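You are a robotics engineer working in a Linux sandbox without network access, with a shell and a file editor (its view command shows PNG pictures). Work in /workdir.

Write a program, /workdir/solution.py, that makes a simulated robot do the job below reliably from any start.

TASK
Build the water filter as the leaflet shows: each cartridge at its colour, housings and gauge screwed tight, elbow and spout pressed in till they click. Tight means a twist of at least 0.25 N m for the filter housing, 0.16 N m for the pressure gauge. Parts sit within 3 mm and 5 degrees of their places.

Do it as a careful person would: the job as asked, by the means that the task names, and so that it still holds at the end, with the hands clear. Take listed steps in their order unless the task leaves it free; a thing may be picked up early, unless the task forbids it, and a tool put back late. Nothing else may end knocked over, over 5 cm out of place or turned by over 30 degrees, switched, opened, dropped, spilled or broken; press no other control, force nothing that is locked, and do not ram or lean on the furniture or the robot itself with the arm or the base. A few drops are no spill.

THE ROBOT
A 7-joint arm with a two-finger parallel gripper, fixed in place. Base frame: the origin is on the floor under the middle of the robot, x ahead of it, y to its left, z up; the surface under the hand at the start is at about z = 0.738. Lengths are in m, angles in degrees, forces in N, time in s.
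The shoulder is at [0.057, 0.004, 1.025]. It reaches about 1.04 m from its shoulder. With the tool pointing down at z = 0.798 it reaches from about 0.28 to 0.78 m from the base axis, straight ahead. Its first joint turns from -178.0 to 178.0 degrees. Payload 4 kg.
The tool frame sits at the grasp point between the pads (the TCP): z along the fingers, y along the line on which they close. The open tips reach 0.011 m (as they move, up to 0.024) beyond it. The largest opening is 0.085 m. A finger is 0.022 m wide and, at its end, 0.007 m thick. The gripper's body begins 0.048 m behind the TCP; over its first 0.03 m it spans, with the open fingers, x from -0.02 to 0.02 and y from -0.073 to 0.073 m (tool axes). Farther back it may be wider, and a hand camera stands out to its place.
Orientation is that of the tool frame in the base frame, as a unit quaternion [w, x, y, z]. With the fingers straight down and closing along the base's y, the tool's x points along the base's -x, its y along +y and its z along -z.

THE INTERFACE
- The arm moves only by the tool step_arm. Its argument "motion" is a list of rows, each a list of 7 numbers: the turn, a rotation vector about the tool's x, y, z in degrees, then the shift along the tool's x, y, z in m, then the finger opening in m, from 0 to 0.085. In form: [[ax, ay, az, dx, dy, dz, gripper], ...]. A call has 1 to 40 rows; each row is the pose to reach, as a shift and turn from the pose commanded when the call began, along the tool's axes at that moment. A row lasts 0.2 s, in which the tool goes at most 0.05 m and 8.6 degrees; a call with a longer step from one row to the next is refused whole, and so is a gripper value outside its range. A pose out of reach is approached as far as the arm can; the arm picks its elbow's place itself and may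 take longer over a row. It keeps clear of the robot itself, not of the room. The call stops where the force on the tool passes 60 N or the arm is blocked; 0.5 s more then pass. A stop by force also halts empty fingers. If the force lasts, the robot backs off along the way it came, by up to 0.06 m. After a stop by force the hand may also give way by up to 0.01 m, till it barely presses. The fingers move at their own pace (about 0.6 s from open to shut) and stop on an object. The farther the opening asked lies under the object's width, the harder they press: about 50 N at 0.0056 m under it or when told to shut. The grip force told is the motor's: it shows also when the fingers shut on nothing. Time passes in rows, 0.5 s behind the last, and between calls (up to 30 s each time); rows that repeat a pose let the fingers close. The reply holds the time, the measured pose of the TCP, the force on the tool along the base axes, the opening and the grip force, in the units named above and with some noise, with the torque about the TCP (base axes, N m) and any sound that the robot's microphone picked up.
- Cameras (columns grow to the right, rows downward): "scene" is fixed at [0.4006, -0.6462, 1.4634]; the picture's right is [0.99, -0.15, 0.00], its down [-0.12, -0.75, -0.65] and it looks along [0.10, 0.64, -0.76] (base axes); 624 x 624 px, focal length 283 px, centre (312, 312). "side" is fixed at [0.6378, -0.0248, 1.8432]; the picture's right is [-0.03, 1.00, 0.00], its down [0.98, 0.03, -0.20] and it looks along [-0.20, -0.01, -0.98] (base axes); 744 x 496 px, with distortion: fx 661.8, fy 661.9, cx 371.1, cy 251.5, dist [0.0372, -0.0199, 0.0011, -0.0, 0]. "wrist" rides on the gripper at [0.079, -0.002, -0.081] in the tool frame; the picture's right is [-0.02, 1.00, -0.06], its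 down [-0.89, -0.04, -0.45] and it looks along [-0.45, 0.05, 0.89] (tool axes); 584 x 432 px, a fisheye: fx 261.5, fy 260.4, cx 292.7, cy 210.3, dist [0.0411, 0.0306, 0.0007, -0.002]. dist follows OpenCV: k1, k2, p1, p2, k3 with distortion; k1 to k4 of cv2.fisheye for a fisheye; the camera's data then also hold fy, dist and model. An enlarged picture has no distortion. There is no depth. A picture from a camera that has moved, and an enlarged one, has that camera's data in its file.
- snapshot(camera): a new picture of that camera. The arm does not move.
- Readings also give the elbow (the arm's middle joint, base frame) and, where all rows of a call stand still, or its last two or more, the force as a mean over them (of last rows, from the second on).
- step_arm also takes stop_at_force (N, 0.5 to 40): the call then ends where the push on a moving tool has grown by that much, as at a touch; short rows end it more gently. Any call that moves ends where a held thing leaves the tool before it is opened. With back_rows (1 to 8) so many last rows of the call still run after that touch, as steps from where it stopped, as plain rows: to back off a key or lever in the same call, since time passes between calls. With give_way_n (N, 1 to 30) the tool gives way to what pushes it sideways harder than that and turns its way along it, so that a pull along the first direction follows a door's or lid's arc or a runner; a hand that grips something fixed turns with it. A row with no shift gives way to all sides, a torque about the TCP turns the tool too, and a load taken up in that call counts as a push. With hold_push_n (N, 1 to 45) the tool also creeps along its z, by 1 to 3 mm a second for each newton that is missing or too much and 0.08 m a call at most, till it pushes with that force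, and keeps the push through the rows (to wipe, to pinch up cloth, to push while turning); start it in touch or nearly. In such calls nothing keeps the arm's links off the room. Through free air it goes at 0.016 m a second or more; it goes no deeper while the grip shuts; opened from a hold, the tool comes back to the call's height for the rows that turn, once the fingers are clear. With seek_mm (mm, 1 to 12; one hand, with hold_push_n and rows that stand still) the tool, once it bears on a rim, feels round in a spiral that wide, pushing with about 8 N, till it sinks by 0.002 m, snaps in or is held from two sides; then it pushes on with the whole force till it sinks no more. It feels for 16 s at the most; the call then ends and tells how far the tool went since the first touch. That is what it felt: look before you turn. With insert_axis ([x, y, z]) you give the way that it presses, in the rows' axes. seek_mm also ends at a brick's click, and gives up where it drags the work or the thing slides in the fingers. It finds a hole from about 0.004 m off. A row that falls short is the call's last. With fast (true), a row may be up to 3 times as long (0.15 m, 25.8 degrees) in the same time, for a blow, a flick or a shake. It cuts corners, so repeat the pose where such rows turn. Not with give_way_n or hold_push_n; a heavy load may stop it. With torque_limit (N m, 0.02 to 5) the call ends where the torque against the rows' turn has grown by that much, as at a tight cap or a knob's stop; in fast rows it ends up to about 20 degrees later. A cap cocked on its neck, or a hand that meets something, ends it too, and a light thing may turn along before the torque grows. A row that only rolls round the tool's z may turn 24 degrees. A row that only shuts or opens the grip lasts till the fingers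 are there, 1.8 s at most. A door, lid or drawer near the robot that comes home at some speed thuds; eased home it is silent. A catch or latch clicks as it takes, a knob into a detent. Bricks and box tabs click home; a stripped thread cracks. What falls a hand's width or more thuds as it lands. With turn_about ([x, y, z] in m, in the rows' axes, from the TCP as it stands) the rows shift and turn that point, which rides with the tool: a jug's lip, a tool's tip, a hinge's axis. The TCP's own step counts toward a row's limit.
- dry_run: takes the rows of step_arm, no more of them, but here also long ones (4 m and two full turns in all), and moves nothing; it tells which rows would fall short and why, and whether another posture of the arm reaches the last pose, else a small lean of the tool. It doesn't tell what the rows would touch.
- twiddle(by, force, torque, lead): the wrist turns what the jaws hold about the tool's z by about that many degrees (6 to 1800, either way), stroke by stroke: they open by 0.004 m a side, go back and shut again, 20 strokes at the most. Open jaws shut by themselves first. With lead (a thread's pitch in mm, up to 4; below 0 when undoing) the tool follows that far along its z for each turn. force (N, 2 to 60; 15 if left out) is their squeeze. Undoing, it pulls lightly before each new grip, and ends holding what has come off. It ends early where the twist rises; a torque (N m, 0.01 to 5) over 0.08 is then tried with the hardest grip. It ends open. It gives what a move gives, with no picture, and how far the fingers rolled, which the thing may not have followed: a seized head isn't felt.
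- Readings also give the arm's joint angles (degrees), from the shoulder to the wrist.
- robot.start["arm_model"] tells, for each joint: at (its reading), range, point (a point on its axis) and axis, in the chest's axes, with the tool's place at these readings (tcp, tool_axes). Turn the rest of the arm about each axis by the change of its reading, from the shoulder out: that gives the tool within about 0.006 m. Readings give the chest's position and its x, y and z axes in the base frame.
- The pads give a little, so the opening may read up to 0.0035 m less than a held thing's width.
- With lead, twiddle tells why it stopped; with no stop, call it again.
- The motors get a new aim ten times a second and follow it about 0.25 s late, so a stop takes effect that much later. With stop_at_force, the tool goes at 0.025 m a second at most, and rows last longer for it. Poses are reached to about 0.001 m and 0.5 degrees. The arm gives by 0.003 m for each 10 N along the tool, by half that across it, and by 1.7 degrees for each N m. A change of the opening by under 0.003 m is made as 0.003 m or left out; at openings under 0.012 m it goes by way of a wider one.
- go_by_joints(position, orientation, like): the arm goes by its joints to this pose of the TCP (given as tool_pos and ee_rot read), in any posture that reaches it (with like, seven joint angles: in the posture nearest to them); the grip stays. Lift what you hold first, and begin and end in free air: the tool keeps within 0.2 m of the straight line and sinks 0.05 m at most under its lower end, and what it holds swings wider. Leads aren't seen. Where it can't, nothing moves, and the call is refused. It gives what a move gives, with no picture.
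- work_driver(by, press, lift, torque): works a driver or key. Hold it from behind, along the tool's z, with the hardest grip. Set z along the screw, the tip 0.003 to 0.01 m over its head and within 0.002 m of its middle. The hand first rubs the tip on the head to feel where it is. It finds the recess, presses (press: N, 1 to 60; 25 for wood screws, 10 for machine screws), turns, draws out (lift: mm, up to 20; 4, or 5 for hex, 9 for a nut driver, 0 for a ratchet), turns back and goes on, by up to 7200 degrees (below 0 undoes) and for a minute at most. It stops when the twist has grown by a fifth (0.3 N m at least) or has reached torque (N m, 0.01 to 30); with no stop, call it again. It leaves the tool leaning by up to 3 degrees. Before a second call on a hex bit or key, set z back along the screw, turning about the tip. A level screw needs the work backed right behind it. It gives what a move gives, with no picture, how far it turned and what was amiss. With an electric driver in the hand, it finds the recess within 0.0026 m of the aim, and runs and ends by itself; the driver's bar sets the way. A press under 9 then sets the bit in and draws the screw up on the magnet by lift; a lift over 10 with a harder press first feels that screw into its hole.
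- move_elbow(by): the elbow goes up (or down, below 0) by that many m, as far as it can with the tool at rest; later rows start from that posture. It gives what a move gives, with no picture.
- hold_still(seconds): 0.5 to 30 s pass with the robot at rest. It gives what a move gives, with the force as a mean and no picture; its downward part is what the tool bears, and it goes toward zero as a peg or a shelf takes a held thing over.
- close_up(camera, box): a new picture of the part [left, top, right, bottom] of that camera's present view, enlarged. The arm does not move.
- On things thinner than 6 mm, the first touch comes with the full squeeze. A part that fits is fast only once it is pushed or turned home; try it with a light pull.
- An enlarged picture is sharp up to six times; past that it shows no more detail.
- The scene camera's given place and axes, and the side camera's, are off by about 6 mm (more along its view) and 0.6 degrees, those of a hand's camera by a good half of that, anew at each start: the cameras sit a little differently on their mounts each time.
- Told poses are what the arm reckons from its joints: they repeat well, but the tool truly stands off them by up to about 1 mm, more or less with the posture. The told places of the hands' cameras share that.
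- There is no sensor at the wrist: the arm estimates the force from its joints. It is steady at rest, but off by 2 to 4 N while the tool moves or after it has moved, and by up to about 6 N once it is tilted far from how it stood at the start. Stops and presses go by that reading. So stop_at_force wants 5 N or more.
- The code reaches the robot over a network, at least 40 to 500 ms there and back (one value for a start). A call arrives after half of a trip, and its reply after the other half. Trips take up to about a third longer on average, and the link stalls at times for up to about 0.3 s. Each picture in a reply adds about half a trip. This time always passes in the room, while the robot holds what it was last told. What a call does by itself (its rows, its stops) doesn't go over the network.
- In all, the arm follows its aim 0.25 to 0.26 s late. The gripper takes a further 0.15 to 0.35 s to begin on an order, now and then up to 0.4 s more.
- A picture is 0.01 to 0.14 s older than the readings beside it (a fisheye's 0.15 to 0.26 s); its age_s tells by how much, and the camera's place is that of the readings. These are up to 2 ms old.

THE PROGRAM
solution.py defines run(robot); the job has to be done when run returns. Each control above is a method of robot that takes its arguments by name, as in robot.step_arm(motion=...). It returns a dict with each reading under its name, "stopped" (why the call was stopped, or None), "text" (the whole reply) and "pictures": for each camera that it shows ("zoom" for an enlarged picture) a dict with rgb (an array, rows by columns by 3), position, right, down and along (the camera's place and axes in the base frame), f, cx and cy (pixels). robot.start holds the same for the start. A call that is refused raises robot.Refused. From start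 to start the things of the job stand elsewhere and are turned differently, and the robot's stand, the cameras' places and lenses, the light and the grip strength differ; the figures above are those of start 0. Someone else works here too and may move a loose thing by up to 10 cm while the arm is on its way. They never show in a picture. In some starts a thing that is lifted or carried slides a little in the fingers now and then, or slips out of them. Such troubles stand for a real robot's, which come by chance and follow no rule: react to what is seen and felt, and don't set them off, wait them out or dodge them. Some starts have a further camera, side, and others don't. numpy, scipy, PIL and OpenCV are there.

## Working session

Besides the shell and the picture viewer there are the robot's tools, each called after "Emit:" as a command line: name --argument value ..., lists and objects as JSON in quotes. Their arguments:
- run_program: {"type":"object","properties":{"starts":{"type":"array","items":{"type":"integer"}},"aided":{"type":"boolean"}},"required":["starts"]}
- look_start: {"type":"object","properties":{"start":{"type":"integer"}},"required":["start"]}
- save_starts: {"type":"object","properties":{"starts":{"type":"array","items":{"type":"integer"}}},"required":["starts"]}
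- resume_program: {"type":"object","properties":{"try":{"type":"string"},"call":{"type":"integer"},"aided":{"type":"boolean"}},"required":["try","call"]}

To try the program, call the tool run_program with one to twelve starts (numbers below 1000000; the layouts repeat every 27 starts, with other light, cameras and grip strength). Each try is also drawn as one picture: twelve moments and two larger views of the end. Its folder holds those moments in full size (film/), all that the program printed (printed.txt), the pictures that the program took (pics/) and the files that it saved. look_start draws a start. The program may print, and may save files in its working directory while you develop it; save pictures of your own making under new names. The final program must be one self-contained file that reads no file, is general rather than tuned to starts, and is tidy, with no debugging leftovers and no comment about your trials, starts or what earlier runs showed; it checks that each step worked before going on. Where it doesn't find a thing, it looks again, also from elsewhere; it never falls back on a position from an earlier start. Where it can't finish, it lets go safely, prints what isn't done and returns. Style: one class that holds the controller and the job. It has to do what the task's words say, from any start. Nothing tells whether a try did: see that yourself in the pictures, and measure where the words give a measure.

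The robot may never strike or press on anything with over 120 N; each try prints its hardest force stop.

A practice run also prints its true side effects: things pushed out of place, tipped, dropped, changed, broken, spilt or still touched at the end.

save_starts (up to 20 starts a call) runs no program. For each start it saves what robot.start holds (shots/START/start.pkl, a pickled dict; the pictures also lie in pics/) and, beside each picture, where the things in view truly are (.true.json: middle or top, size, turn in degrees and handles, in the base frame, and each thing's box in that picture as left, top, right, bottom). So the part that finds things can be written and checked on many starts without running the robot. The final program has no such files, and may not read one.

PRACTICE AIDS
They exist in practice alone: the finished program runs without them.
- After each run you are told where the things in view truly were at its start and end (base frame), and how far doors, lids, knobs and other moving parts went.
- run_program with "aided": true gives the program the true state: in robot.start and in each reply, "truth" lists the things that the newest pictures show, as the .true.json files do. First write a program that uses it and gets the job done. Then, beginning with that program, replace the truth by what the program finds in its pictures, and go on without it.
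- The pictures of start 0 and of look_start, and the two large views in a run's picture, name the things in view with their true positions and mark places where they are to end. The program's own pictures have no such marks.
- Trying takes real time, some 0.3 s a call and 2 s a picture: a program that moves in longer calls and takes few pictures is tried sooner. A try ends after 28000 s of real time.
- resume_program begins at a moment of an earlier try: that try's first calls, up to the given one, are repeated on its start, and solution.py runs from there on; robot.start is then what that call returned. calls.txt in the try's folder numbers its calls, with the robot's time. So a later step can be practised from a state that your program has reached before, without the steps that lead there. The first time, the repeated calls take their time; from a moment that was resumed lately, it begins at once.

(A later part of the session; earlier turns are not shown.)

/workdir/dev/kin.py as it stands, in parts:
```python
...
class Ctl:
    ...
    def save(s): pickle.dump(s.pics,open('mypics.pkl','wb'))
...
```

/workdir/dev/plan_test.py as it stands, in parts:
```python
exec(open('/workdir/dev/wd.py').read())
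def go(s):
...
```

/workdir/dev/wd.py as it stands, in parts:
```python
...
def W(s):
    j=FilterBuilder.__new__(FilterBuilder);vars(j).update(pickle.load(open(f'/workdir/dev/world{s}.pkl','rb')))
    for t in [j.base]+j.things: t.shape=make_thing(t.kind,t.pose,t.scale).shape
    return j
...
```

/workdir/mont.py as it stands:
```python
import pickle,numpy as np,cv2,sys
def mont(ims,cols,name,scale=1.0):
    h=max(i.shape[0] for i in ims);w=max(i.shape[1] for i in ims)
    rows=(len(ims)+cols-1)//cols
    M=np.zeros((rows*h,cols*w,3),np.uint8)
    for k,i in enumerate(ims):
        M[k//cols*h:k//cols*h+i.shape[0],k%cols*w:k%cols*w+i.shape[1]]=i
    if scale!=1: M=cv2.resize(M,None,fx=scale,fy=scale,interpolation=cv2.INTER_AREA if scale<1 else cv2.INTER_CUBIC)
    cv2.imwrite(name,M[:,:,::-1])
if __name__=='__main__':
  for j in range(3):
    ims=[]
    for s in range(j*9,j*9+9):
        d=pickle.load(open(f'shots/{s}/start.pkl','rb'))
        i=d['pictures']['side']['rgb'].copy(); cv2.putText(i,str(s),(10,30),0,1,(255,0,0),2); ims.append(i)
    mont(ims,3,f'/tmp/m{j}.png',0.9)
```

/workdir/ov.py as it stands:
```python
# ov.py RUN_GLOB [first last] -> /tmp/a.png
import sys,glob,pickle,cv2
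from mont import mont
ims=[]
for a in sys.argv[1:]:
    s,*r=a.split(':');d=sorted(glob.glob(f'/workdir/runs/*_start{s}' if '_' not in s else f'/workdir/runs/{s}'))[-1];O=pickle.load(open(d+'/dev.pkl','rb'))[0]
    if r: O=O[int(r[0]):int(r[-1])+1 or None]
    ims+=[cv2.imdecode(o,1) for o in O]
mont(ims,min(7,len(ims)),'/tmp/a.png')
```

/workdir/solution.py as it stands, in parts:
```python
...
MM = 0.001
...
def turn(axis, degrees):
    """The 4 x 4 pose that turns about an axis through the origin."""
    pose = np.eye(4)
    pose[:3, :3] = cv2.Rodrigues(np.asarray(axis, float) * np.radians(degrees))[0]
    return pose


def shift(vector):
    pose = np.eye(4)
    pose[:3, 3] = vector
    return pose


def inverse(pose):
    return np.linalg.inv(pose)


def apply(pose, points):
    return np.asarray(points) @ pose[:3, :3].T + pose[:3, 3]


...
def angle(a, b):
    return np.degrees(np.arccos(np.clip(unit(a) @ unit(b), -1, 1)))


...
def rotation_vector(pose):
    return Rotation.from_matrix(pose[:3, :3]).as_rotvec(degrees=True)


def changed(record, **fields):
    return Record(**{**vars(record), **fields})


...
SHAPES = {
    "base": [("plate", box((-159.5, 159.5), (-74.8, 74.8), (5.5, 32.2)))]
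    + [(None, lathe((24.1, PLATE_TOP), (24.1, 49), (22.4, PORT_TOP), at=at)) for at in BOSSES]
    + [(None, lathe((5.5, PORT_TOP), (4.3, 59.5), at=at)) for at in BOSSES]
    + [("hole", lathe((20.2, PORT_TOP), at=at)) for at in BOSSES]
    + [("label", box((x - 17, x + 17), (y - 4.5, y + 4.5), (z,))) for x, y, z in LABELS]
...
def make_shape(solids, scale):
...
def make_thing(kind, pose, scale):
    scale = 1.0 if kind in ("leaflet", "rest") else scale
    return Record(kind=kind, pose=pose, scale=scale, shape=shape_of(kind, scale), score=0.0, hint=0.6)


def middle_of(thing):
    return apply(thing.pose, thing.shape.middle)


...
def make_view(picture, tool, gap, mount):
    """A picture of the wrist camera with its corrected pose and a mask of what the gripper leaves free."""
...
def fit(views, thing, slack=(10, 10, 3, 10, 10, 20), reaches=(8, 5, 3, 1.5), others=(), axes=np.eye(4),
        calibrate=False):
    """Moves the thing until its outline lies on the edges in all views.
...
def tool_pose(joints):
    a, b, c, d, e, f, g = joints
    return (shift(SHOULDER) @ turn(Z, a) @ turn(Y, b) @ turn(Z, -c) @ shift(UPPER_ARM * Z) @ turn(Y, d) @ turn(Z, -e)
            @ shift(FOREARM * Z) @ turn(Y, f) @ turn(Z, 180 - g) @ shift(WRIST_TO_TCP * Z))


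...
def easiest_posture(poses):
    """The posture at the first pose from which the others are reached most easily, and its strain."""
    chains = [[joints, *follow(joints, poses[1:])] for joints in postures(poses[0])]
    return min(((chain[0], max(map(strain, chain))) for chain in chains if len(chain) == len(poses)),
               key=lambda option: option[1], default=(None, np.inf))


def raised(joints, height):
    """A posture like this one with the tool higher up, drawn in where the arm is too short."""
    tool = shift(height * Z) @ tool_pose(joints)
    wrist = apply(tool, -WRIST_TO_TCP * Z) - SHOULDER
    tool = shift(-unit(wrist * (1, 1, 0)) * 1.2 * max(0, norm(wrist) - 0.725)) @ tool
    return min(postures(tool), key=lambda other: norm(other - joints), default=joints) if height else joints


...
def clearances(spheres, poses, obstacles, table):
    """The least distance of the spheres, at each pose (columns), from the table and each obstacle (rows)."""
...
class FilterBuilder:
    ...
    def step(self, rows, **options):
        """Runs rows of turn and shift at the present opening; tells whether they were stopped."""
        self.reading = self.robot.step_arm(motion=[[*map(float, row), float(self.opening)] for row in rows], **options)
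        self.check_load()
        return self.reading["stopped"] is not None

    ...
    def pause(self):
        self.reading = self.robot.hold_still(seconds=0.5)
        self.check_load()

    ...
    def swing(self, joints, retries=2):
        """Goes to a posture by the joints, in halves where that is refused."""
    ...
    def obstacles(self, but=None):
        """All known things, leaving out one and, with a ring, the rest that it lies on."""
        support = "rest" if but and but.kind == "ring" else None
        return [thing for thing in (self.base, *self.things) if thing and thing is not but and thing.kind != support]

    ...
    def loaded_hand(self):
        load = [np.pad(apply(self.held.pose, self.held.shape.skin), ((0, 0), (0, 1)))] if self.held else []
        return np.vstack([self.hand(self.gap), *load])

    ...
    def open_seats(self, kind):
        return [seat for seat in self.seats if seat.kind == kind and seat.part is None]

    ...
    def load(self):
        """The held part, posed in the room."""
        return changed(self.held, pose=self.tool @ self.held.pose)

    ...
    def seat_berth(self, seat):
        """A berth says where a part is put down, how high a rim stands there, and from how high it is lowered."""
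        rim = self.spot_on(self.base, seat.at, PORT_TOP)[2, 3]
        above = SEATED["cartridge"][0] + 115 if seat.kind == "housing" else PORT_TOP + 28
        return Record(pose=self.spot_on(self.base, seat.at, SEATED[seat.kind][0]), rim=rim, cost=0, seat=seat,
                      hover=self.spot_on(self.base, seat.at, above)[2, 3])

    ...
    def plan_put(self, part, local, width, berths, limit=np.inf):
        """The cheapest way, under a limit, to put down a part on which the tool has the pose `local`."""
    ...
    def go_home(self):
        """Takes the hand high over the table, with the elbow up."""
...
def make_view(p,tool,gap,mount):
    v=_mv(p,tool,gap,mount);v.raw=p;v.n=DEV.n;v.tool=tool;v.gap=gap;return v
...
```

```bash
cd /workdir; ./lg 5
```

```text
  74.8 calibrate 12 0.76 s 1.026 [ 0.2  1.4 -8.3] [ 2.8 -2.2  1.4] err [-0.1 -1.5 -0.6] tilt 0.1/0 yaw 70.4/70.0
  74.8 stock 1s leaf:0.41/0.89@[926 178 876]t0
 138.8 calibrate 17 0.76 s 1.028 [-1.2 -0.3 -9.1] [ 1.2 -1.1  1.1] err [ 0.4 -0.7 -0.6] tilt 0.1/0 yaw 70.4/70.0
 138.8 stock 17s leaf:0.40/0.88@[927 179 875]t0 bloc:0.58/0.59@[ 537 -220  751]t0 hous:0.62/0.60@[ 628 -149  807]t1 hous:0.59/0.62@[ 505 -126  766]t91 hous:0.53/0.53@[375 -74 766]t91 cart:0.81/0.76@[560 479 789]t0 cart:0.61/0.84@[468 507 789]t0 cart:0.82/0.71@[804 398 789]t0 ring:0.76/0.51@[583 373 755]t0 ring:0.74/0.49@[668 352
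 138.8 == next ring
 138.8  plan ring 1 1.7 ((0, 0), 0) 0.6s
 138.8  plan ring 1 1.8 ((0, 0), 0) 0.6s
 138.8  plan ring 1 1.7 ((0, 0), 0) 0.6s
 167.2   #0 refit ring sc 0.88 moved [ 0.0 -0.0 -0.0] [ 0.0 -0.0  1.4] err [ 0.8 -0.7 -0.9] tilt 1.2/0
 167.2  plan ring 4 1.7 ((0, 0), 0) 0.7s
 173.6   #2 refit ring sc 0.88 moved [-0.2  0.2 -0.4] [-0.4  0.2  1.1] err [ 0.6 -0.4 -1.3] tilt 0.8/0
 186.8   #3 load ring sc 0.83 moved [ 0.9  0.5 -0.0] [-0.1  0.1  0.0] err [ 0.4  0.7 -0.5] tilt 1.0/0
 192.4   #4 refit base sc 0.82 moved [-0.1  0.0 -0.1] [-0.1  0.1 -0.0] err [ 0.3 -0.7 -0.7] tilt 0.1/0 yaw 70.4/70.0
 194.3   #5 load ring sc 0.83 moved [-0.5  0.3 -0.2] [-0.1  0.2  0.1] err [ 0.1 -0.3 -0.9] tilt 0.3/1
 209.0   #6 refit ring sc 0.86 moved [-0.6  0.0 -1.5] [-0.1 -1.2 -1.5] err [-0.4  0.4 -1.8] tilt 0.8/0
 209.0 CONFIRM ring (0, 35) {'aside': 0.8, 'above': -1.5, 'lean': 0.8, 'turn': -0.0} True
 209.0 == next ring
 209.0  plan ring 1 1.8 ((0, 180), 0) 0.6s
 209.0  plan ring 1 1.8 ((0, 0), 0) 0.7s
 219.0   #7 refit ring sc 0.91 moved [-0.0 -0.0  0.0] [ 0.1 -0.0 -0.5] err [ 0.6 -0.2 -1.2] tilt 0.9/0
 219.0  plan ring 4 1.7 ((0, 0), 0) 0.7s
 225.4   #9 refit ring sc 0.88 moved [-0.1  0.2 -0.1] [-0.6 -0.3  1.0] err [ 0.5 -0.0 -1.2] tilt 0.6/0
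 239.0   #10 load ring sc 0.86 moved [ 0.0  0.5 -0.5] [ 0.1 -0.2 -0.1] err [ 0.8 -0.1 -1.2] tilt 0.4/0
 245.2   #11 refit base sc 0.81 moved [0.3 0.1 0.4] [-0.0 -0.0 -0.0] err [ 0.6 -0.6 -0.3] tilt 0.1/0 yaw 70.4/70.0
 247.1   #12 load ring sc 0.85 moved [-0.3  0.2 -0.1] [-0.1  0.5 -0.0] err [-0.1 -0.5 -0.9] tilt 0.5/1
 261.6   #13 refit ring sc 0.84 moved [-0.7 -0.8 -2.0] [ 0.7 -0.0  2.4] err [ 0.6  0.1 -1.7] tilt 0.6/0
 261.6 CONFIRM ring (-100, 35) {'aside': 0.9, 'above': -2.0, 'lean': 0.7, 'turn': -0.0} True
 261.6 == next ring
 273.1   #14 refit ring sc 0.90 moved [ 0.0 -0.0 -0.0] [-0.0 -0.0  0.0] err [ 0.6 -0.0 -0.7] tilt 1.2/0
 273.1  plan ring 4 1.8 ((0, 180), 0) 0.6s
 281.2   #16 refit ring sc 0.92 moved [-0.4  0.0 -0.1] [-0.1 -0.8  0.3] err [ 0.2 -0.0 -0.9] tilt 0.8/0
 294.5   #17 load ring sc 0.86 moved [0.3 1.0 0.5] [-0.9  0.3 -0.0] err [ 0.3  0.4 -0.8] tilt 0.7/0
 300.3   #18 refit base sc 0.74 moved [-0.6  0.5  0.1] [ 0.0  0.1 -0.0] err [ 0.1 -0.1 -0.2] tilt 0.2/0 yaw 70.4/70.0
 302.1   #19 load ring sc 0.83 moved [-0.4 -0.0 -0.1] [ 0.4 -0.3 -0.1] err [ 0.4  0.2 -0.5] tilt 0.4/1
 316.9   #20 refit ring sc 0.87 moved [-1.2 -0.4 -1.9] [-0.5 -0.0  1.7] err [ 0.2 -0.4 -2.1] tilt 0.8/0
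 316.9 CONFIRM ring (100, 35) {'aside': 0.6, 'above': -1.9, 'lean': 0.6, 'turn': -0.0} True
 316.9 == next cartridge
 316.9  plan cartridge 1 0.3 ((1, 0), 15) 1.3s
 316.9  plan cartridge 1 0.2 ((0, 0), 0) 1.7s
 316.9  plan cartridge 1 1.1 ((2, 0), 30) 1.0s
 329.3   #21 refit cartridge sc 0.77 moved [-0.0  0.0  0.1] [ 0.0  0.0 -0.0] err [ 1.0  0.3 -0.5] tilt 0.1/0
 329.3  plan cartridge 25 0.2 ((0, 180), 0) 1.7s
 336.2   #23 refit cartridge sc 0.76 moved [0.6 0.5 0.7] [-0.3  0.1 -0.8] err [1.6 0.8 0.1] tilt 0.3/0
 349.4   #24 load cartridge sc 0.68 moved [ 0.2  0.4 -0.2] [-0.4  0.3 -0.3] err [1.6 1.9 0.4] tilt 0.9/0
 356.3   #25 refit base sc 0.83 moved [ 0.3 -0.5 -0.2] [-0.0 -0.1  0.0] err [ 0.3 -0.6 -0.4] tilt 0.1/0 yaw 70.4/70.0
 358.2   #26 load cartridge sc 0.73 moved [-1.0 -0.1  0.1] [-0.8  0.7  0.1] err [1.4 0.0 1.0] tilt 1.1/1
 373.5   #27 refit cartridge sc 0.76 moved [ 1.0 -0.2  1.5] [-0.5  0.5 -1.3] err [ 1.3 -0.5  0.9] tilt 1.2/0
 373.5 CONFIRM cartridge (0, 35) {'aside': 0.4, 'above': 1.6, 'lean': 1.1, 'turn': -0.0} True
 373.5 == next cartridge
 373.5  plan cartridge 1 0.3 ((1, 0), 15) 1.3s
 373.5  plan cartridge 1 1.1 ((2, 0), 30) 1.0s
 386.1   #28 refit cartridge sc 0.76 moved [-0.0 -0.0  0.1] [-0.0  0.0  0.2] err [ 0.5  0.2 -0.3] tilt 0.2/0
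 386.1  plan cartridge 25 0.3 ((1, 0), 15) 1.3s
 393.1   #30 refit cartridge sc 0.86 moved [0.6 0.2 1.0] [-0.2  0.1  0.1] err [1.1 0.4 0.8] tilt 0.5/0
 405.5   #31 load cartridge sc 0.77 moved [-0.1 -0.2 -1.2] [-0.2  0.6 -0.6] err [1.1 1.5 1.2] tilt 0.8/1
 411.1   #32 refit base sc 0.76 moved [-0.0  0.6  0.5] [ 0.0  0.1 -0.1] err [ 0.3 -0.1  0.1] tilt 0.2/0 yaw 70.3/70.0
 413.0   #33 load cartridge sc 0.76 moved [-0.2  0.4 -0.3] [ 0.3 -0.1 -0.0] err [1.6 0.0 1.1] tilt 0.1/1
 428.2   #34 refit cartridge sc 0.81 moved [0.8 0.8 2.3] [ 1.4 -0.7 -0.4] err [2.2 1.0 1.7] tilt 1.2/0
 428.2 CONFIRM cartridge (100, 35) {'aside': 2.7, 'above': 2.3, 'lean': 1.4, 'turn': -0.0} True
 428.2 == next cartridge
 440.8   #35 refit cartridge sc 0.73 moved [-0.0  0.0 -0.2] [-0.0  0.1  6.5] err [ 1.1  0.6 -1.3] tilt 0.1/0
 440.8  plan cartridge 25 1.0 ((2, 0), 30) 1.1s
 451.8   #37 refit cartridge sc 0.71 moved [ 0.1  0.9 -0.4] [ 0.7 -0.2 -0.1] err [ 1.2  1.5 -1.7] tilt 0.7/0
 465.1   #38 load cartridge sc 0.87 moved [-0.2  0.2  2.4] [-0.7  0.9  0.6] err [0.7 0.7 0.6] tilt 0.6/0
 477.1   #39 refit base sc 0.75 moved [-0.4 -0.7 -0.8] [0.0 0.0 0.1] err [-0.1 -0.8 -0.7] tilt 0.2/0 yaw 70.4/70.0
 478.9   #40 load cartridge sc 0.78 moved [ 0.3  0.1 -0.1] [-0.1 -0.3  0.1] err [-0.7  0.3  0.4] tilt 0.1/1
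 494.3   #41 refit cartridge sc 0.77 moved [0.3 0.2 1.8] [ 0.2 -0.0  2.4] err [0.0 0.1 1.2] tilt 0.2/0
 494.3 CONFIRM cartridge (-100, 35) {'aside': 0.8, 'above': 1.8, 'lean': 0.3, 'turn': 0.0} True
 494.3 == next housing
 494.3  plan housing 1 0.2 ((0, 180), 0) 2.0s
 494.3  plan housing 1 4.1 ((6, 180), 90) 0.2s
 494.3  plan housing 1 3.1 ((5, 0), 75) 0.4s
 509.1   #42 refit housing sc 0.64 moved [ 0.1  0.0 -0.1] [-0.1  0.0  0.3] err [ 0.6 -1.2 -0.8] tilt 0.2/0
 509.1  plan housing 25 0.2 ((0, 180), 0) 2.1s
 517.1   #44 refit housing sc 0.61 moved [-1.0  0.6  0.4] [-0.2 -2.1  3.5] err [-0.3 -0.6 -0.4] tilt 2.2/0
 530.1   #45 load housing sc 0.61 moved [-1.7  1.1 -5.4] [0.4 5.3 4.3] err [-3.2  2.0 -4.9] tilt 3.0/0
 537.5   #46 refit base sc 0.72 moved [ 0.6 -0.2 -0.1] [-0.0 -0.0 -0.1] err [ 0.5 -0.9 -0.8] tilt 0.2/0 yaw 70.4/70.0
 539.4   #47 load housing sc 0.61 moved [0.6 0.1 1.2] [ 0.1 -0.0 -0.6] err [-2.7 -1.0 -3.2] tilt 0.2/3
 557.0   #48 refit housing sc 0.78 moved [ 0.8  0.3 -0.7] [-0.0  0.3  1.7] err [ 1.2 -0.3 -0.3] tilt 0.1/0
 557.0  twist housing [-220] -220 cost 1.8 (0, 180) [ 11  35   0  74   0  70 112] 1.4s
 568.4   #49 refit housing sc 0.80 moved [-1.5  0.0 -0.3] [0.2 0.2 3.1] err [-0.4 -0.3 -0.6] tilt 0.2/0
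 660.4   #50 FAILED housing sc 0.23 moved [0.0 0.0 0.0] [-0.0 -0.0 -0.0] err [-34.1   1.2  -5.9] tilt 7.2/0
 660.4 CONFIRM housing (0, 35) {'aside': 43.1, 'above': -2.9, 'lean': 7.2, 'turn': -0.0} False
 660.4 SETBACK RuntimeError: the housing isn't where it was seen < build mount_next mount_next confirm confirm examine
 731.0 stock 19s rest:0.60/0.00@[582 373 746]t0 leaf:0.46/0.76@[925 179 873]t1 bloc:0.59/0.61@[ 536 -220  751]t0 hous:0.59/0.64@[ 505 -126  766]t91 hous:0.56/0.59@[375 -74 766]t91 hous:0.32/0.29@[298  14 768]t89 elbo:0.85/0.62@[ 335 -121  746]t90 spou:0.60/0.54@[ 621 -259  824]t4 gaug:0.86/0.76@[ 447 -298  759]t2
 731.0 == next housing
 731.0  plan housing 1 2.4 ((4, 0), 60) 0.6s
 731.0  plan housing 1 3.2 ((5, 0), 75) 0.4s
 731.0  plan housing 1 2.9 ((1, 180), 20) 0.2s
 764.2   #52 refit housing sc 0.67 moved [-0.0 -0.0 -0.1] [-0.0 -0.0 -0.3] err [-0.4 -0.4 -1.2] tilt 91.7/91
 764.2  plan housing 25 2.4 ((4, 0), 60) 0.6s
 775.4   #54 refit housing sc 0.62 moved [-0.4  0.0  0.5] [ 0.0  0.2 -0.6] err [-0.8 -0.4 -0.7] tilt 91.4/91
 788.4   #55 load housing sc 0.62 moved [ 0.6  0.3 -1.0] [-0.2  0.3 -0.3] err [ 0.5 -0.5 -0.9] tilt 91.0/91
 788.4 SETBACK RuntimeError: there is no clear path < build mount_next mount_next put hover travel
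 788.4 end cpu 78
```

```bash
cd /workdir && ./lg 4; ./lg 24
```

```text
  71.3 calibrate 12 0.80 s 1.013 [-4.0 -0.4  6.4] [ 0.8 -3.9  0.6] err [-1.6  0.7 -3.3] tilt 0.1/0 yaw -66.5/-67.0
  71.3 stock 1s leaf:0.49/0.76@[864 239 862]t1
 119.2 calibrate 16 0.73 s 1.014 [-5.1 -1.1  2.9] [-0.3 -3.2 -0.3] err [-1.5  1.4  0.1] tilt 0.3/0 yaw -66.5/-67.0
 119.2 stock 18s leaf:0.52/0.74@[864 240 865]t1 bloc:0.68/0.65@[ 545 -178  742]t0 hous:0.60/0.73@[512 -27 757]t92 hous:0.59/0.68@[701  71 758]t90 hous:0.53/0.64@[366  93 757]t92 cart:0.77/0.83@[502 566 781]t0 cart:0.71/0.86@[588 595 781]t0 cart:0.83/0.71@[359 610 782]t0 ring:0.80/0.60@[398 518 748]t1 ring:0.81/0.56@[577 449 748]
 119.2 == next ring
 119.2  plan ring 1 1.8 ((0, 0), 0) 0.7s
 119.2  plan ring 1 1.7 ((0, 0), 0) 0.7s
 119.2  plan ring 1 1.7 ((0, 0), 0) 0.7s
 150.4   #0 refit ring sc 0.88 moved [ 0.0 -0.0  0.0] [-0.0  0.0 -0.9] err [-0.9  1.3  0.8] tilt 1.1/0
 150.4  plan ring 4 1.7 ((0, 0), 0) 0.7s
 156.2   #2 refit ring sc 0.90 moved [-0.0 -0.1 -0.5] [ 1.5 -0.5  0.1] err [-1.0  1.1  0.2] tilt 0.6/0
 168.2   #3 load ring sc 0.88 moved [-0.5 -0.6  0.6] [ 0.4 -0.4  0.1] err [-1.2  0.3  0.6] tilt 0.9/0
 173.2   #4 refit base sc 0.80 moved [ 0.5 -0.4  0.7] [ 0.0  0.0 -0.1] err [-1.0  1.0  0.7] tilt 0.2/0 yaw -66.5/-67.0
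 174.8   #5 load ring sc 0.85 moved [ 0.1  0.1 -0.3] [0.1 0.0 0.1] err [-0.8  0.7  0.4] tilt 0.1/1
 187.6   #6 FAILED ring sc 0.22 moved [0.0 0.0 0.0] [-0.0 -0.0 -0.0] err [ -0.3   3.1 -11.1] tilt 0.1/25
 196.8 SETBACK RuntimeError: the ring isn't where it was seen < build mount_next mount_next put examine
 246.8    REFUSED go_by_joints it found no way there; nothing moved [108.7  16.5 112.5 105.8 -21.4  67.2  23.7]
 250.1    REFUSED go_by_joints it found no way there; nothing moved [108.7  16.5 112.5 105.8 -21.4  67.2  23.7]
 252.5    REFUSED go_by_joints it found no way there; nothing moved [108.7  16.5 112.5 105.8 -21.4  67.2  23.7]
 252.5 SETBACK Refused: it found no way there; nothing moved < swing f call _answer swing f call _answer build survey sweep travel swing swing swing f call _answer
 252.5 end cpu 28
  69.5    REFUSED go_by_joints it found no way there; nothing moved [124.3  16.3 111.9 104.3 -20.9  68.2  22.3]
  73.5    REFUSED go_by_joints it found no way there; nothing moved [124.3  16.3 111.9 104.3 -20.9  68.2  22.3]
  76.6    REFUSED go_by_joints it found no way there; nothing moved [124.3  16.3 111.9 104.3 -20.9  68.2  22.3]
  76.6 SETBACK Refused: it found no way there; nothing moved < swing f call _answer swing f call _answer build survey sweep travel swing swing swing f call _answer
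 139.1    REFUSED go_by_joints it found no way there; nothing moved [132.1  16.3 111.9 104.3 -20.9  68.2  22.3]
 143.1    REFUSED go_by_joints it found no way there; nothing moved [132.1  16.3 111.9 104.3 -20.9  68.2  22.3]
 146.3    REFUSED go_by_joints it found no way there; nothing moved [132.1  16.3 111.9 104.3 -20.9  68.2  22.3]
 146.3 SETBACK Refused: it found no way there; nothing moved < swing f call _answer swing f call _answer build survey sweep travel swing swing swing f call _answer
 146.3 end cpu 4
```

```bash
cd /workdir && ./lg 5 568 665; echo; ./lg 4 156 188; ./py ov.py 4:2:6 5:44:55
```

```text
 568.4 #49 refit housing sc 0.80 moved [-1.5 0.0 -0.3] [0.2 0.2 3.1] err [-0.4 -0.3 -0.6] tilt 0.2/0
 569.9 .step [-0.3 -0.2 0.1 1.1 -1.6 5.4 69.1] p [588.6 109.7 943.9] F [-0.7 -0.4 0.1] Tz -0.13 g 69.6 
 573.3 .step [ 0.3 -0.0 0.1 0.3 -0.3 40.0 69.1] {'saf': 8} p [588.2 109.9 903.7] F [-0.8 -0.2 1.7] Tz -0.08 g 69.6 
 574.3 .step [-0.1 0.2 -0.1 -0.2 0.2 -0.2 69.1] p [588.0 110.0 904.1] F [-0.8 -0.3 1.5] Tz -0.12 g 69.6 
 575.3 .step [-0.3 -0.2 0.1 -0.4 0.3 0.2 69.1] p [589.3 109.2 904.1] F [-0.8 -0.6 1.0] Tz -0.01 g 69.6 
 576.3 .step [ 0.3 -0.0 0.1 1.0 -0.3 0.2 69.1] p [588.1 109.5 903.1] F [-0.6 -0.9 1.2] Tz -0.01 g 69.6 
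 578.2 .step [0.0 0.0 0.0 0.0 0.0 0.0 0.0] p [588.5 110.0 903.4] F [ 1.9 -1.0 1.2] Tz 0.02 g 54.4 
 584.8 .step [ 0.0 0.0 220.0 0.0 0.0 0.0 0.0] {'hold_push_n': 5, 'torque_limit': 0.4} p [589.2 108.5 900.9] F [ 3.7 -2.9 3.8] Tz -0.03 g 54.4 
 586.6 .step [ 0.0 0.0 0.0 0.0 0.0 0.0 63.1] p [589.2 108.5 900.9] F [ 0.7 -0.2 1.0] Tz 0.04 g 63.2 
 590.6 .step [ 0.0 0.0 -219.9 0.0 0.0 0.0 63.1] p [588.6 109.4 898.7] F [1.3 0.0 0.8] Tz 0.0 g 63.2 
 591.6 .step [ 0.0 -0.2 0.3 0.4 -0.4 -2.2 63.1] p [587.4 110.1 901.1] F [0.7 0.0 0.2] Tz -0.06 g 63.2 
 592.6 .step [-0.1 -0.1 -0.3 -0.9 0.3 0.2 63.1] p [588.4 109.6 901.0] F [0.3 0.2 0.1] Tz -0.19 g 63.2 
 593.6 .step [-0.1 -0.2 0.1 0.1 -0.3 0.1 63.1] p [588.2 109.8 900.7] F [0.7 0.2 0.2] Tz -0.21 g 63.2 
 595.6 .step [0.0 0.0 0.0 0.0 0.0 0.0 0.0] p [588.9 110.1 901.3] F [2.7 2.4 2.3] Tz -0.22 g 54.8 
 607.6 .step [ 0.0 0.0 220.0 0.0 0.0 0.0 0.0] {'hold_push_n': 5, 'torque_limit': 0.4} p [589.4 109.3 898.9] F [ 3.2 -0.2 4.4] Tz 0.11 g 54.8 
 609.5 .step [ 0.0 0.0 0.0 0.0 0.0 0.0 63.1] p [589.4 109.2 898.8] F [ 0.3 -0.7 0.8] Tz -0.02 g 64.0 
 613.8 .step [ 0.0 0.0 -219.8 0.0 0.0 0.0 63.1] p [587.9 109.9 896.6] F [ 1.0 -0.1 0.8] Tz -0.06 g 64.0 
 614.8 .step [ 0.4 0.2 -0.1 -0.5 -0.0 -2.3 63.1] p [588.9 109.4 899.2] F [ 1.4 -1.0 0.6] Tz -0.06 g 64.0 
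 615.8 .step [-0.4 -0.0 -0.3 0.5 -0.6 0.3 63.1] p [587.8 110.0 899.0] F [ 0.5 -0.8 -0.1] Tz -0.25 g 64.0 
 616.8 .step [ 0.4 0.2 0.4 -0.6 -0.0 0.1 63.1] p [587.6 109.1 899.2] F [ 0.4 -0.4 0.2] Tz -0.06 g 64.0 
 618.9 .step [0.0 0.0 0.0 0.0 0.0 0.0 0.0] p [589.2 109.8 899.6] F [ 3.4 -1.0 1.4] Tz 0.02 g 55.2 
 625.5 .step [ 0.0 0.0 220.0 0.0 0.0 0.0 0.0] {'hold_push_n': 5, 'torque_limit': 0.4} p [589.5 109.8 897.1] F [3.5 0.5 4.2] Tz 0.01 g 55.2 
 627.3 .step [ 0.0 0.0 0.0 0.0 0.0 0.0 63.1] p [589.5 109.8 897.1] F [ 0.6 -0.6 1.6] Tz -0.02 g 63.2 
 631.7 .step [ 0.0 0.0 -219.9 0.0 0.0 0.0 63.1] p [588.2 109.2 894.5] F [-0.1 0.2 0.5] Tz -0.13 g 63.2 
 632.7 .step [-0.1 0.1 -0.2 0.3 0.1 -2.6 63.1] p [587.8 109.3 897.4] F [0.3 0.2 0.5] Tz -0.07 g 63.2 
 633.7 .step [-0.0 -0.0 -0.3 0.0 0.4 0.3 63.1] p [587.9 109.4 897.7] F [0.4 0.2 0.0] Tz -0.06 g 63.2 
 634.8 .step [-0.1 0.1 0.3 -0.0 0.2 0.6 63.1] p [588.6 109.4 896.5] F [1.2 0.6 1.5] Tz -0.11 g 63.2 
 636.7 .step [0.0 0.0 0.0 0.0 0.0 0.0 0.0] p [589.0 109.9 896.7] F [2.7 2.4 1.0] Tz -0.12 g 55.2 
 643.1 .step [ 0.0 0.0 220.0 0.0 0.0 0.0 0.0] {'hold_push_n': 5, 'torque_limit': 0.4} p [589.2 109.4 894.5] F [2.5 1.0 3.3] Tz -0.63 g 54.8 STOP stopped in row 23: the torque grew by the amount asked; the 
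 644.5 .step [0.0 0.0 2.0 0.0 0.0 0.0 0.0] p [589.1 109.4 894.3] F [ 2.6 -0.7 3.3] Tz 0.43 g 54.8 
 645.7 .step [ 0.0 0.0 0.0 0.0 0.0 0.0 64.8] p [589.1 109.4 894.3] F [ 1.3 -0.7 -0.5] Tz 0.04 g 64.8 
 647.5 .step [ -0.0 0.0 0.0 0.0 0.0 -45.0 64.8] p [589.6 109.9 940.1] F [1.0 0.5 0.6] Tz 0.01 g 64.8 
 653.7 .go_b [11 37 0 58 0 92 0] p [ 576.4 106.0 1020.0] F [ 1.2 -0.5 0.5] Tz -0.11 g 64.8 
 659.1 .go_b [ -6 10 0 113 -29 41 36] p [496.9 54.3 983.7] F [ 1.5 -0.4 -0.3] Tz 0.1 g 64.8 
 660.4 #50 FAILED housing sc 0.23 moved [0.0 0.0 0.0] [-0.0 -0.0 -0.0] err [-34.1 1.2 -5.9] tilt 7.2/0
 660.4 CONFIRM housing (0, 35) {'aside': 43.1, 'above': -2.9, 'lean': 7.2, 'turn': -0.0} False
 660.4 SETBACK RuntimeError: the housing isn't where it was seen < build mount_next mount_next confirm confirm examine
 663.7 .step [ 0.0 0.0 0.0 0.0 0.0 0.0 74.8] p [497.1 54.6 983.6] F [ 1.5 -0.2 -0.4] Tz 0.08 g 74.8 

 156.2 #2 refit ring sc 0.90 moved [-0.0 -0.1 -0.5] [ 1.5 -0.5 0.1] err [-1.0 1.1 0.2] tilt 0.6/0
 157.9 .step [ 1.0 1.3 -0.2 -1.4 1.1 5.9 21.1] p [507.0 458.7 813.1] F [0.6 1.4 0.0] Tz -0.03 g 20.9 
 161.4 .step [-0.2 0.2 0.2 0.3 -0.0 44.0 21.1] {'saf': 8} p [508.1 459.5 772.5] F [ 0.3 -0.1 5.2] Tz -0.11 g 20.9 
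 162.3 .step [ 0.0 -0.1 0.2 -0.8 -0.2 -0.1 21.1] p [508.1 459.7 772.4] F [2.3 1.2 4.4] Tz -0.06 g 20.9 
 163.2 .step [-0.2 -0.1 -0.3 -0.9 -0.1 -0.2 21.1] p [508.1 459.6 772.5] F [2.3 1.1 4.2] Tz -0.06 g 20.9 
 164.1 .step [-0.2 -0.1 -0.3 -0.9 -0.1 -0.1 21.1] p [506.8 459.2 772.6] F [1.7 1.3 2.8] Tz -0.01 g 20.3 
 165.3 .step [0.0 0.0 0.0 0.0 0.0 0.0 0.0] p [505.6 460.1 772.4] F [1.2 1.3 4.9] Tz 0.07 g 6.1 
 167.0 .step [ 0.0 -0.0 0.0 0.4 0.1 -35.0 0.0] p [505.7 458.3 804.0] F [ 2.3 0.0 -1.8] Tz -0.01 g 6.1 
 168.2 #3 load ring sc 0.88 moved [-0.5 -0.6 0.6] [ 0.4 -0.4 0.1] err [-1.2 0.3 0.6] tilt 0.9/0
 170.8 .go_b [24 37 1 84 -1 59 0] p [534.5 209.3 884.5] F [ 0.6 0.5 -2.1] Tz -0.07 g 6.1 
 172.0 .go_b [23 41 0 87 0 51 0] p [534.2 209.6 834.3] F [ 0.9 0.5 -1.5] Tz -0.01 g 6.1 
 173.2 #4 refit base sc 0.80 moved [ 0.5 -0.4 0.7] [ 0.0 0.0 -0.1] err [-1.0 1.0 0.7] tilt 0.2/0 yaw -66.5/-67.0
 174.8 #5 load ring sc 0.85 moved [ 0.1 0.1 -0.3] [0.1 0.0 0.1] err [-0.8 0.7 0.4] tilt 0.1/1
 176.0 .step [ 0.1 -0.1 0.0 0.1 0.7 -1.1 0.0] p [535.4 209.3 835.9] F [ 1.2 0.1 -1.0] Tz 0.11 g 6.1 
 176.9 .step [ 0.1 -0.1 0.0 -0.8 0.0 0.3 0.0] p [534.0 208.6 835.6] F [ 0.8 1.6 -1.6] Tz 0.13 g 6.1 
 177.8 .step [-0.2 0.2 0.1 0.8 -0.0 -0.1 0.0] p [535.0 209.1 835.4] F [ 1.6 1.2 -1.9] Tz -0.06 g 6.1 
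 180.7 .step [ 0.2 -0.1 0.0 0.1 -0.1 30.3 0.0] {'saf': 8} p [534.6 209.1 808.2] F [-0.9 -1.0 4.3] Tz 0.03 g 6.1 
 181.6 .step [ 0.1 -0.3 0.0 0.0 0.2 -0.4 0.0] p [534.8 208.9 808.2] F [-1.3 -0.7 3.9] Tz 0.04 g 6.1 
 182.5 .step [-0.4 0.1 0.2 -0.1 -0.1 -0.4 0.0] p [534.8 209.1 808.3] F [-1.0 -0.2 2.1] Tz 0.05 g 6.1 
 183.4 .step [-0.1 0.2 -0.4 -0.1 0.1 -0.3 0.0] p [534.7 209.0 808.2] F [-0.6 -0.3 1.9] Tz -0.06 g 6.1 
 184.7 .step [ 0.0 0.0 0.0 0.0 0.0 0.0 16.1] p [534.5 208.5 806.8] F [1.3 0.6 0.2] Tz -0.09 g 15.9 
 186.4 .step [ 0.0 0.0 -0.0 0.0 -0.0 -45.0 16.1] p [535.0 208.7 851.7] F [ 0.5 1.0 -0.8] Tz -0.07 g 15.9 
 187.6 #6 FAILED ring sc 0.22 moved [0.0 0.0 0.0] [-0.0 -0.0 -0.0] err [ -0.3 3.1 -11.1] tilt 0.1/25
```

View /tmp/a.png

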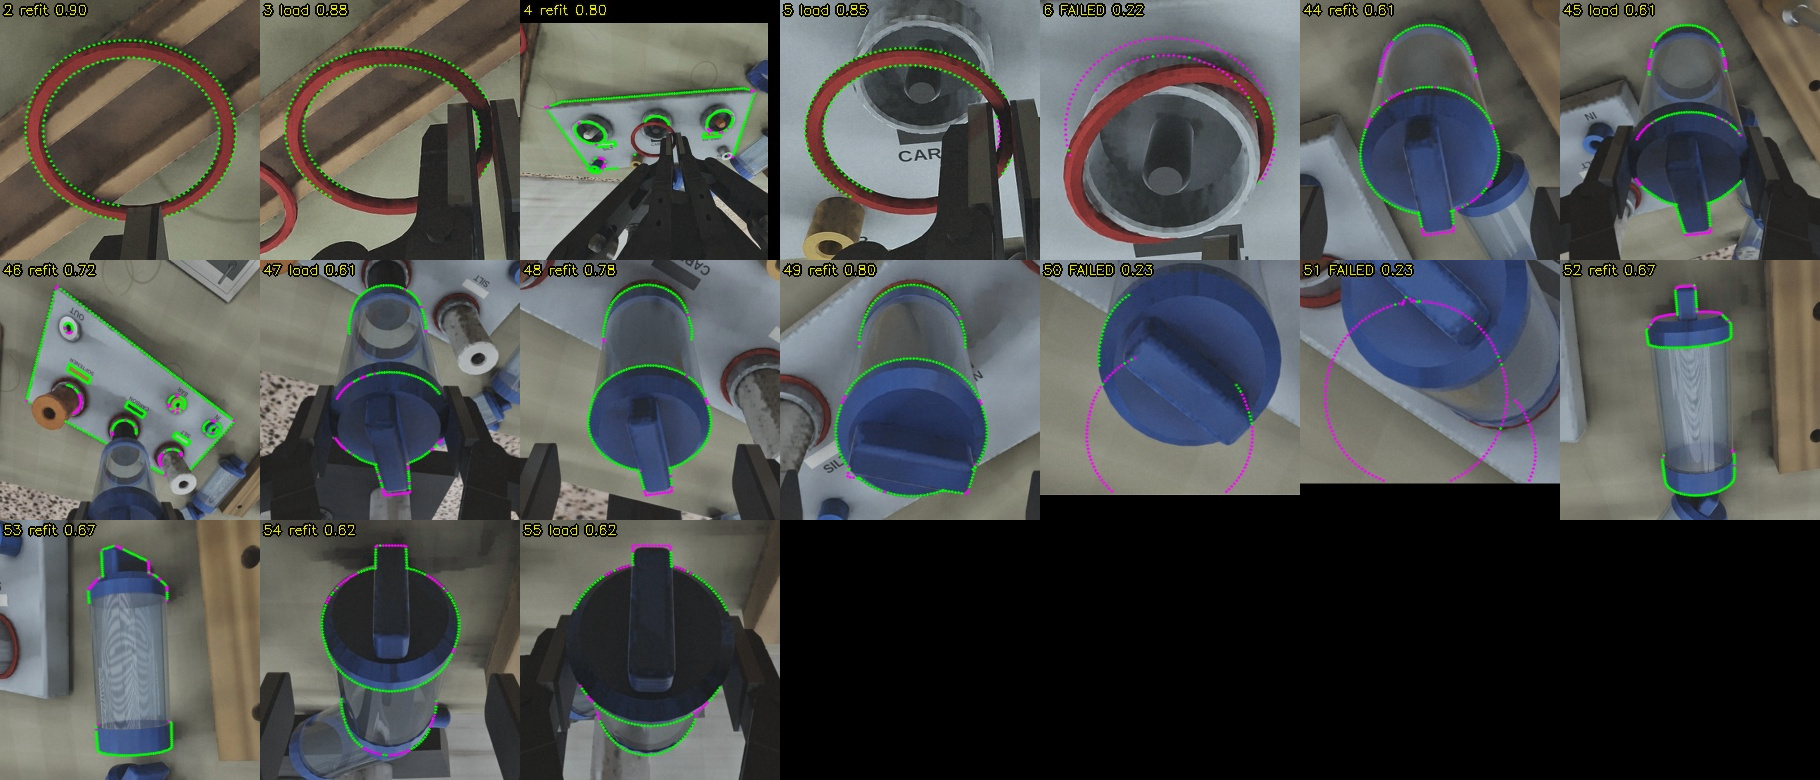

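```bash
cd /workdir && ls runs/019_start5 runs/019_start5/pics | head -20; cat >> dev/wd.py <<'E'
def rundir(s): return sorted(glob.glob(f'/workdir/runs/*_start{s}' if '_' not in str(s) else f'/workdir/runs/{s}'))[-1]
def fits(s): return pickle.load(open(rundir(s)+'/dev.pkl','rb'))[1]
def unslim(t,seats=()):
    x=make_thing(*t)
    if x.kind=='base':
        size=MM*x.scale;x.shape=make_shape(SHAPES['base']+[(None,apply(p,c*size)/size) for k,p in seats if p is not None for _,c in SHAPES[k]],x.scale)
    return x
def state(s,tag,k=-1):
    d=[f for f in fits(s) if f['tag']==tag][k];j=W(4);T=[unslim(t,d['seats']) for t in d['things']];j.base,j.things=T[0],T[1:]
    for x,(k,p) in zip(j.seats,d['seats']): x.part=p
    j.camera,j.table,j.table_area,j.reading=d['camera'],d['table'],d['area'],d['reading'];return j
def fitrec(s,i):
    import json
    f=[f for f in fits(s) if f.get('i')==i][0];P=sorted(glob.glob(rundir(s)+'/pics/*.png'));P=[p for p in P if '/000_' not in p];views=[]
    for n,pose,tool,gap in f['views']:
        d=json.load(open(P[n-1][:-4]+'.json'));d['rgb']=cv2.imread(P[n-1])[...,::-1].copy();v=make_view(d,tool,gap,np.eye(4));v=make_view(d,tool,gap,inverse(v.pose)@pose);v.raw=d;v.tool=tool;v.gap=gap;views.append(v)
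    return Record(views=views,before=unslim(f['before'],f['seats']),after=unslim(f['after'],f['seats']),others=[unslim(o,f['seats']) for o in f['others']],truth=f['truth'])
E
cat > /tmp/t22.py <<'E'
exec(open('dev/wd.py').read())
j=state(5,'setback');r=fitrec(5,55);j.held=changed(r.after,pose=inverse(j.tool)@r.after.pose,width=.055)
seat=j.open_seats('housing')[0];p=j.plan_put(j.held,inverse(j.held.pose),.055,[j.seat_berth(seat)]);print(j.joints,p.joints)
sp=j.loaded_hand()
for h in (0,.1,.23,.32):
    a,b=raised(j.joints,h),raised(p.joints,h);print(h,a.astype(int),b.astype(int))
    for u,v in((j.joints,a),(a,b),(b,p.joints)):
        C=clearances(sp,[tool_pose(q) for q in np.linspace(u,v,12)],j.obstacles(),j.table);print('   ',(C.min(0)*1e3).astype(int),[(['table']+[o.kind for o in j.obstacles()])[k][:4] for k in C.argmin(0)][::3])
r=fitrec(5,45)
for sl in ((1,.5,1,.5,2,2),(.3,.3,.3,.2,.3,2)):
    f=fit(r.views,r.before,sl,(3,2,1.5,1),axes=r.views[0].tool);print(f.score,middle_of(f)-middle_of(r.before),angle(f.pose[:3,2],Z))
E
./py /tmp/t22.py
cat > dev/e13.py <<'E'

class Exp(FilterBuilder):
    def build(s):
        s.go_home();s.swing(easiest_posture([shift((.55,.1,1.0))@turn(X,180)])[0]);s.pause();rng=np.random.default_rng(0);out=[];T0=s.tool;C=np.eye(4)
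        for amp,n in ((.00002,1),(.0003,1),(.001,1),(.005,1),(.001,4)):
            for k in range(16):
                d=np.r_[0,0,0,rng.normal(size=3)*amp];s.step([d]*n);C=C@shift(d[3:]);E=inverse(T0@C)@s.tool;s.pause();F=inverse(T0@C)@s.tool
                out.append(np.r_[d[3:]*1e3,E[:3,3]*1e3,F[:3,3]*1e3,rotation_vector(F),s.reading['force'],s.reading['torque'][2]])
        np.save('noise.npy',out)
def run(robot): Exp(robot).build()
E
cat src/[a-d]_*.py dev/e13.py > solution.py
```

```text
runs/019_start5:
calls.txt
dev.pkl
film
film.png
log.txt
pics
printed.txt
solution.py

runs/019_start5/pics:
000_scene.json
000_scene.png
000_side.json
000_side.png
000_wrist.json
000_wrist.png
008_wrist.json
008_wrist.png
011_wrist.json
[-14.9  63.   -0.4  53.7   1.9  94.6   3.1] [-17.5911  28.1292   0.     114.0962  97.5731 -56.2945 -44.6361]
0 [-14  63   0  53   1  94   3] [-17  28   0 114  97 -56 -44]
    [14 14 14 14 14 14 14 14 14 14 14 14] ['hous', 'hous', 'hous', 'hous']
    [ 14 -13 -18 -18   3  30  30  30  30  30  30  16] ['hous', 'spou', 'tabl', 'tabl']
    [16 16 16 16 16 16 16 16 16 16 16 16] ['base', 'base', 'base', 'base']
0.1 [-14  56   0  48   1 106   3] [-17  18   0 106 108 -60 -65]
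    [14 14 15 21 29 30 30 30 30 30 30 30] ['hous', 'hous', 'tabl', 'tabl']
    [30 19 -3  0 30 30 30 30 30 30 30 30] ['tabl', 'spou', 'tabl', 'tabl']
    [30 30 30 30 30 30 30 30 30 30 23 16] ['tabl', 'tabl', 'tabl', 'tabl']
0.23 [-14  63   0  53   1  94   3] [-17  11   0  89 118 -69 -88]
    [14 14 14 14 14 14 14 14 14 14 14 14] ['hous', 'hous', 'hous', 'hous']
    [14 -8 -3 23 30 30 30 30 30 30 30 30] ['hous', 'spou', 'tabl', 'tabl']
    [30 30 30 30 30 30 30 30 30 30 30 16] ['tabl', 'tabl', 'tabl', 'tabl']
0.32 [-14  63   0  53   1  94   3] [ -17   10    0   74  122  -78 -103]
    [14 14 14 14 14 14 14 14 14 14 14 14] ['hous', 'hous', 'hous', 'hous']
    [14 -8 10 30 30 30 30 30 30 30 30 30] ['hous', 'tabl', 'tabl', 'tabl']
    [30 30 30 30 30 30 30 30 30 30 30 16] ['tabl', 'tabl', 'tabl', 'tabl']
0.5535081722955849 [-0.      0.0002 -0.0022] 2.871008592226667
0.3780590458498854 [ 0.0002 -0.0005 -0.0005] 2.8249333594563417
```

Emit:
run_program --starts '[5]' --aided true

```text
start 5: the program ran to its end; ended at 209 s after 164 calls; force stops 0; side effects: none; picture: runs/020_start5/film.png
truly, at the start (base frame, m): filter base middle [0.623, 0.098, 0.77], turned 70.0 degrees; sealing ring middle [0.496, 0.394, 0.757], turned -107.0 degrees; white cartridge middle [0.803, 0.399, 0.791], turned -53.0 degrees; sealing ring middle [0.583, 0.374, 0.757], turned -82.0 degrees; black cartridge middle [0.467, 0.508, 0.791], turned 152.0 degrees; sealing ring middle [0.668, 0.354, 0.757], turned 66.0 degrees; orange cartridge middle [0.56, 0.48, 0.791], turned 64.0 degrees; filter housing middle [0.376, -0.074, 0.768], turned 39.0 degrees; filter housing middle [0.506, -0.126, 0.768], turned -11.0 degrees; filter housing middle [0.628, -0.148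, 0.807], turned -29.0 degrees; pressure gauge middle [0.448, -0.298, 0.759], turned 96.0 degrees; inlet elbow middle [0.336, -0.122, 0.746], turned -27.0 degrees; swan-neck spout middle [0.621, -0.258, 0.829], turned -5.0 degrees; fitting block middle [0.536, -0.22, 0.753], turned -95.0 degrees
truly, at the end (base frame, m): filter base middle [0.623, 0.098, 0.77], turned 70.0 degrees; sealing ring middle [0.496, 0.394, 0.757], turned -107.0 degrees; white cartridge middle [0.803, 0.399, 0.791], turned -53.0 degrees; sealing ring middle [0.583, 0.374, 0.757], turned -82.0 degrees; black cartridge middle [0.467, 0.508, 0.791], turned 152.0 degrees; sealing ring middle [0.668, 0.354, 0.757], turned 66.0 degrees; orange cartridge middle [0.56, 0.48, 0.791], turned 64.0 degrees; filter housing middle [0.376, -0.074, 0.768], turned 39.0 degrees; filter housing middle [0.506, -0.126, 0.768], turned -11.0 degrees; filter housing middle [0.628, -0.148, 0.807], turned -29.0 degrees; pressure gauge middle [0.448, -0.298, 0.759], turned 96.0 degrees; inlet elbow middle [0.336, -0.122, 0.746], turned -27.0 degrees; swan-neck spout middle [0.621, -0.258, 0.829], turned -5.0 degrees; seal rest middle [0.582, 0.375, 0.747], turned -104.0 degrees; fitting block middle [0.536, -0.22, 0.753], turned -95.0 degrees; leaflet middle [0.927, 0.18, 0.872], turned -103.0 degrees
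```

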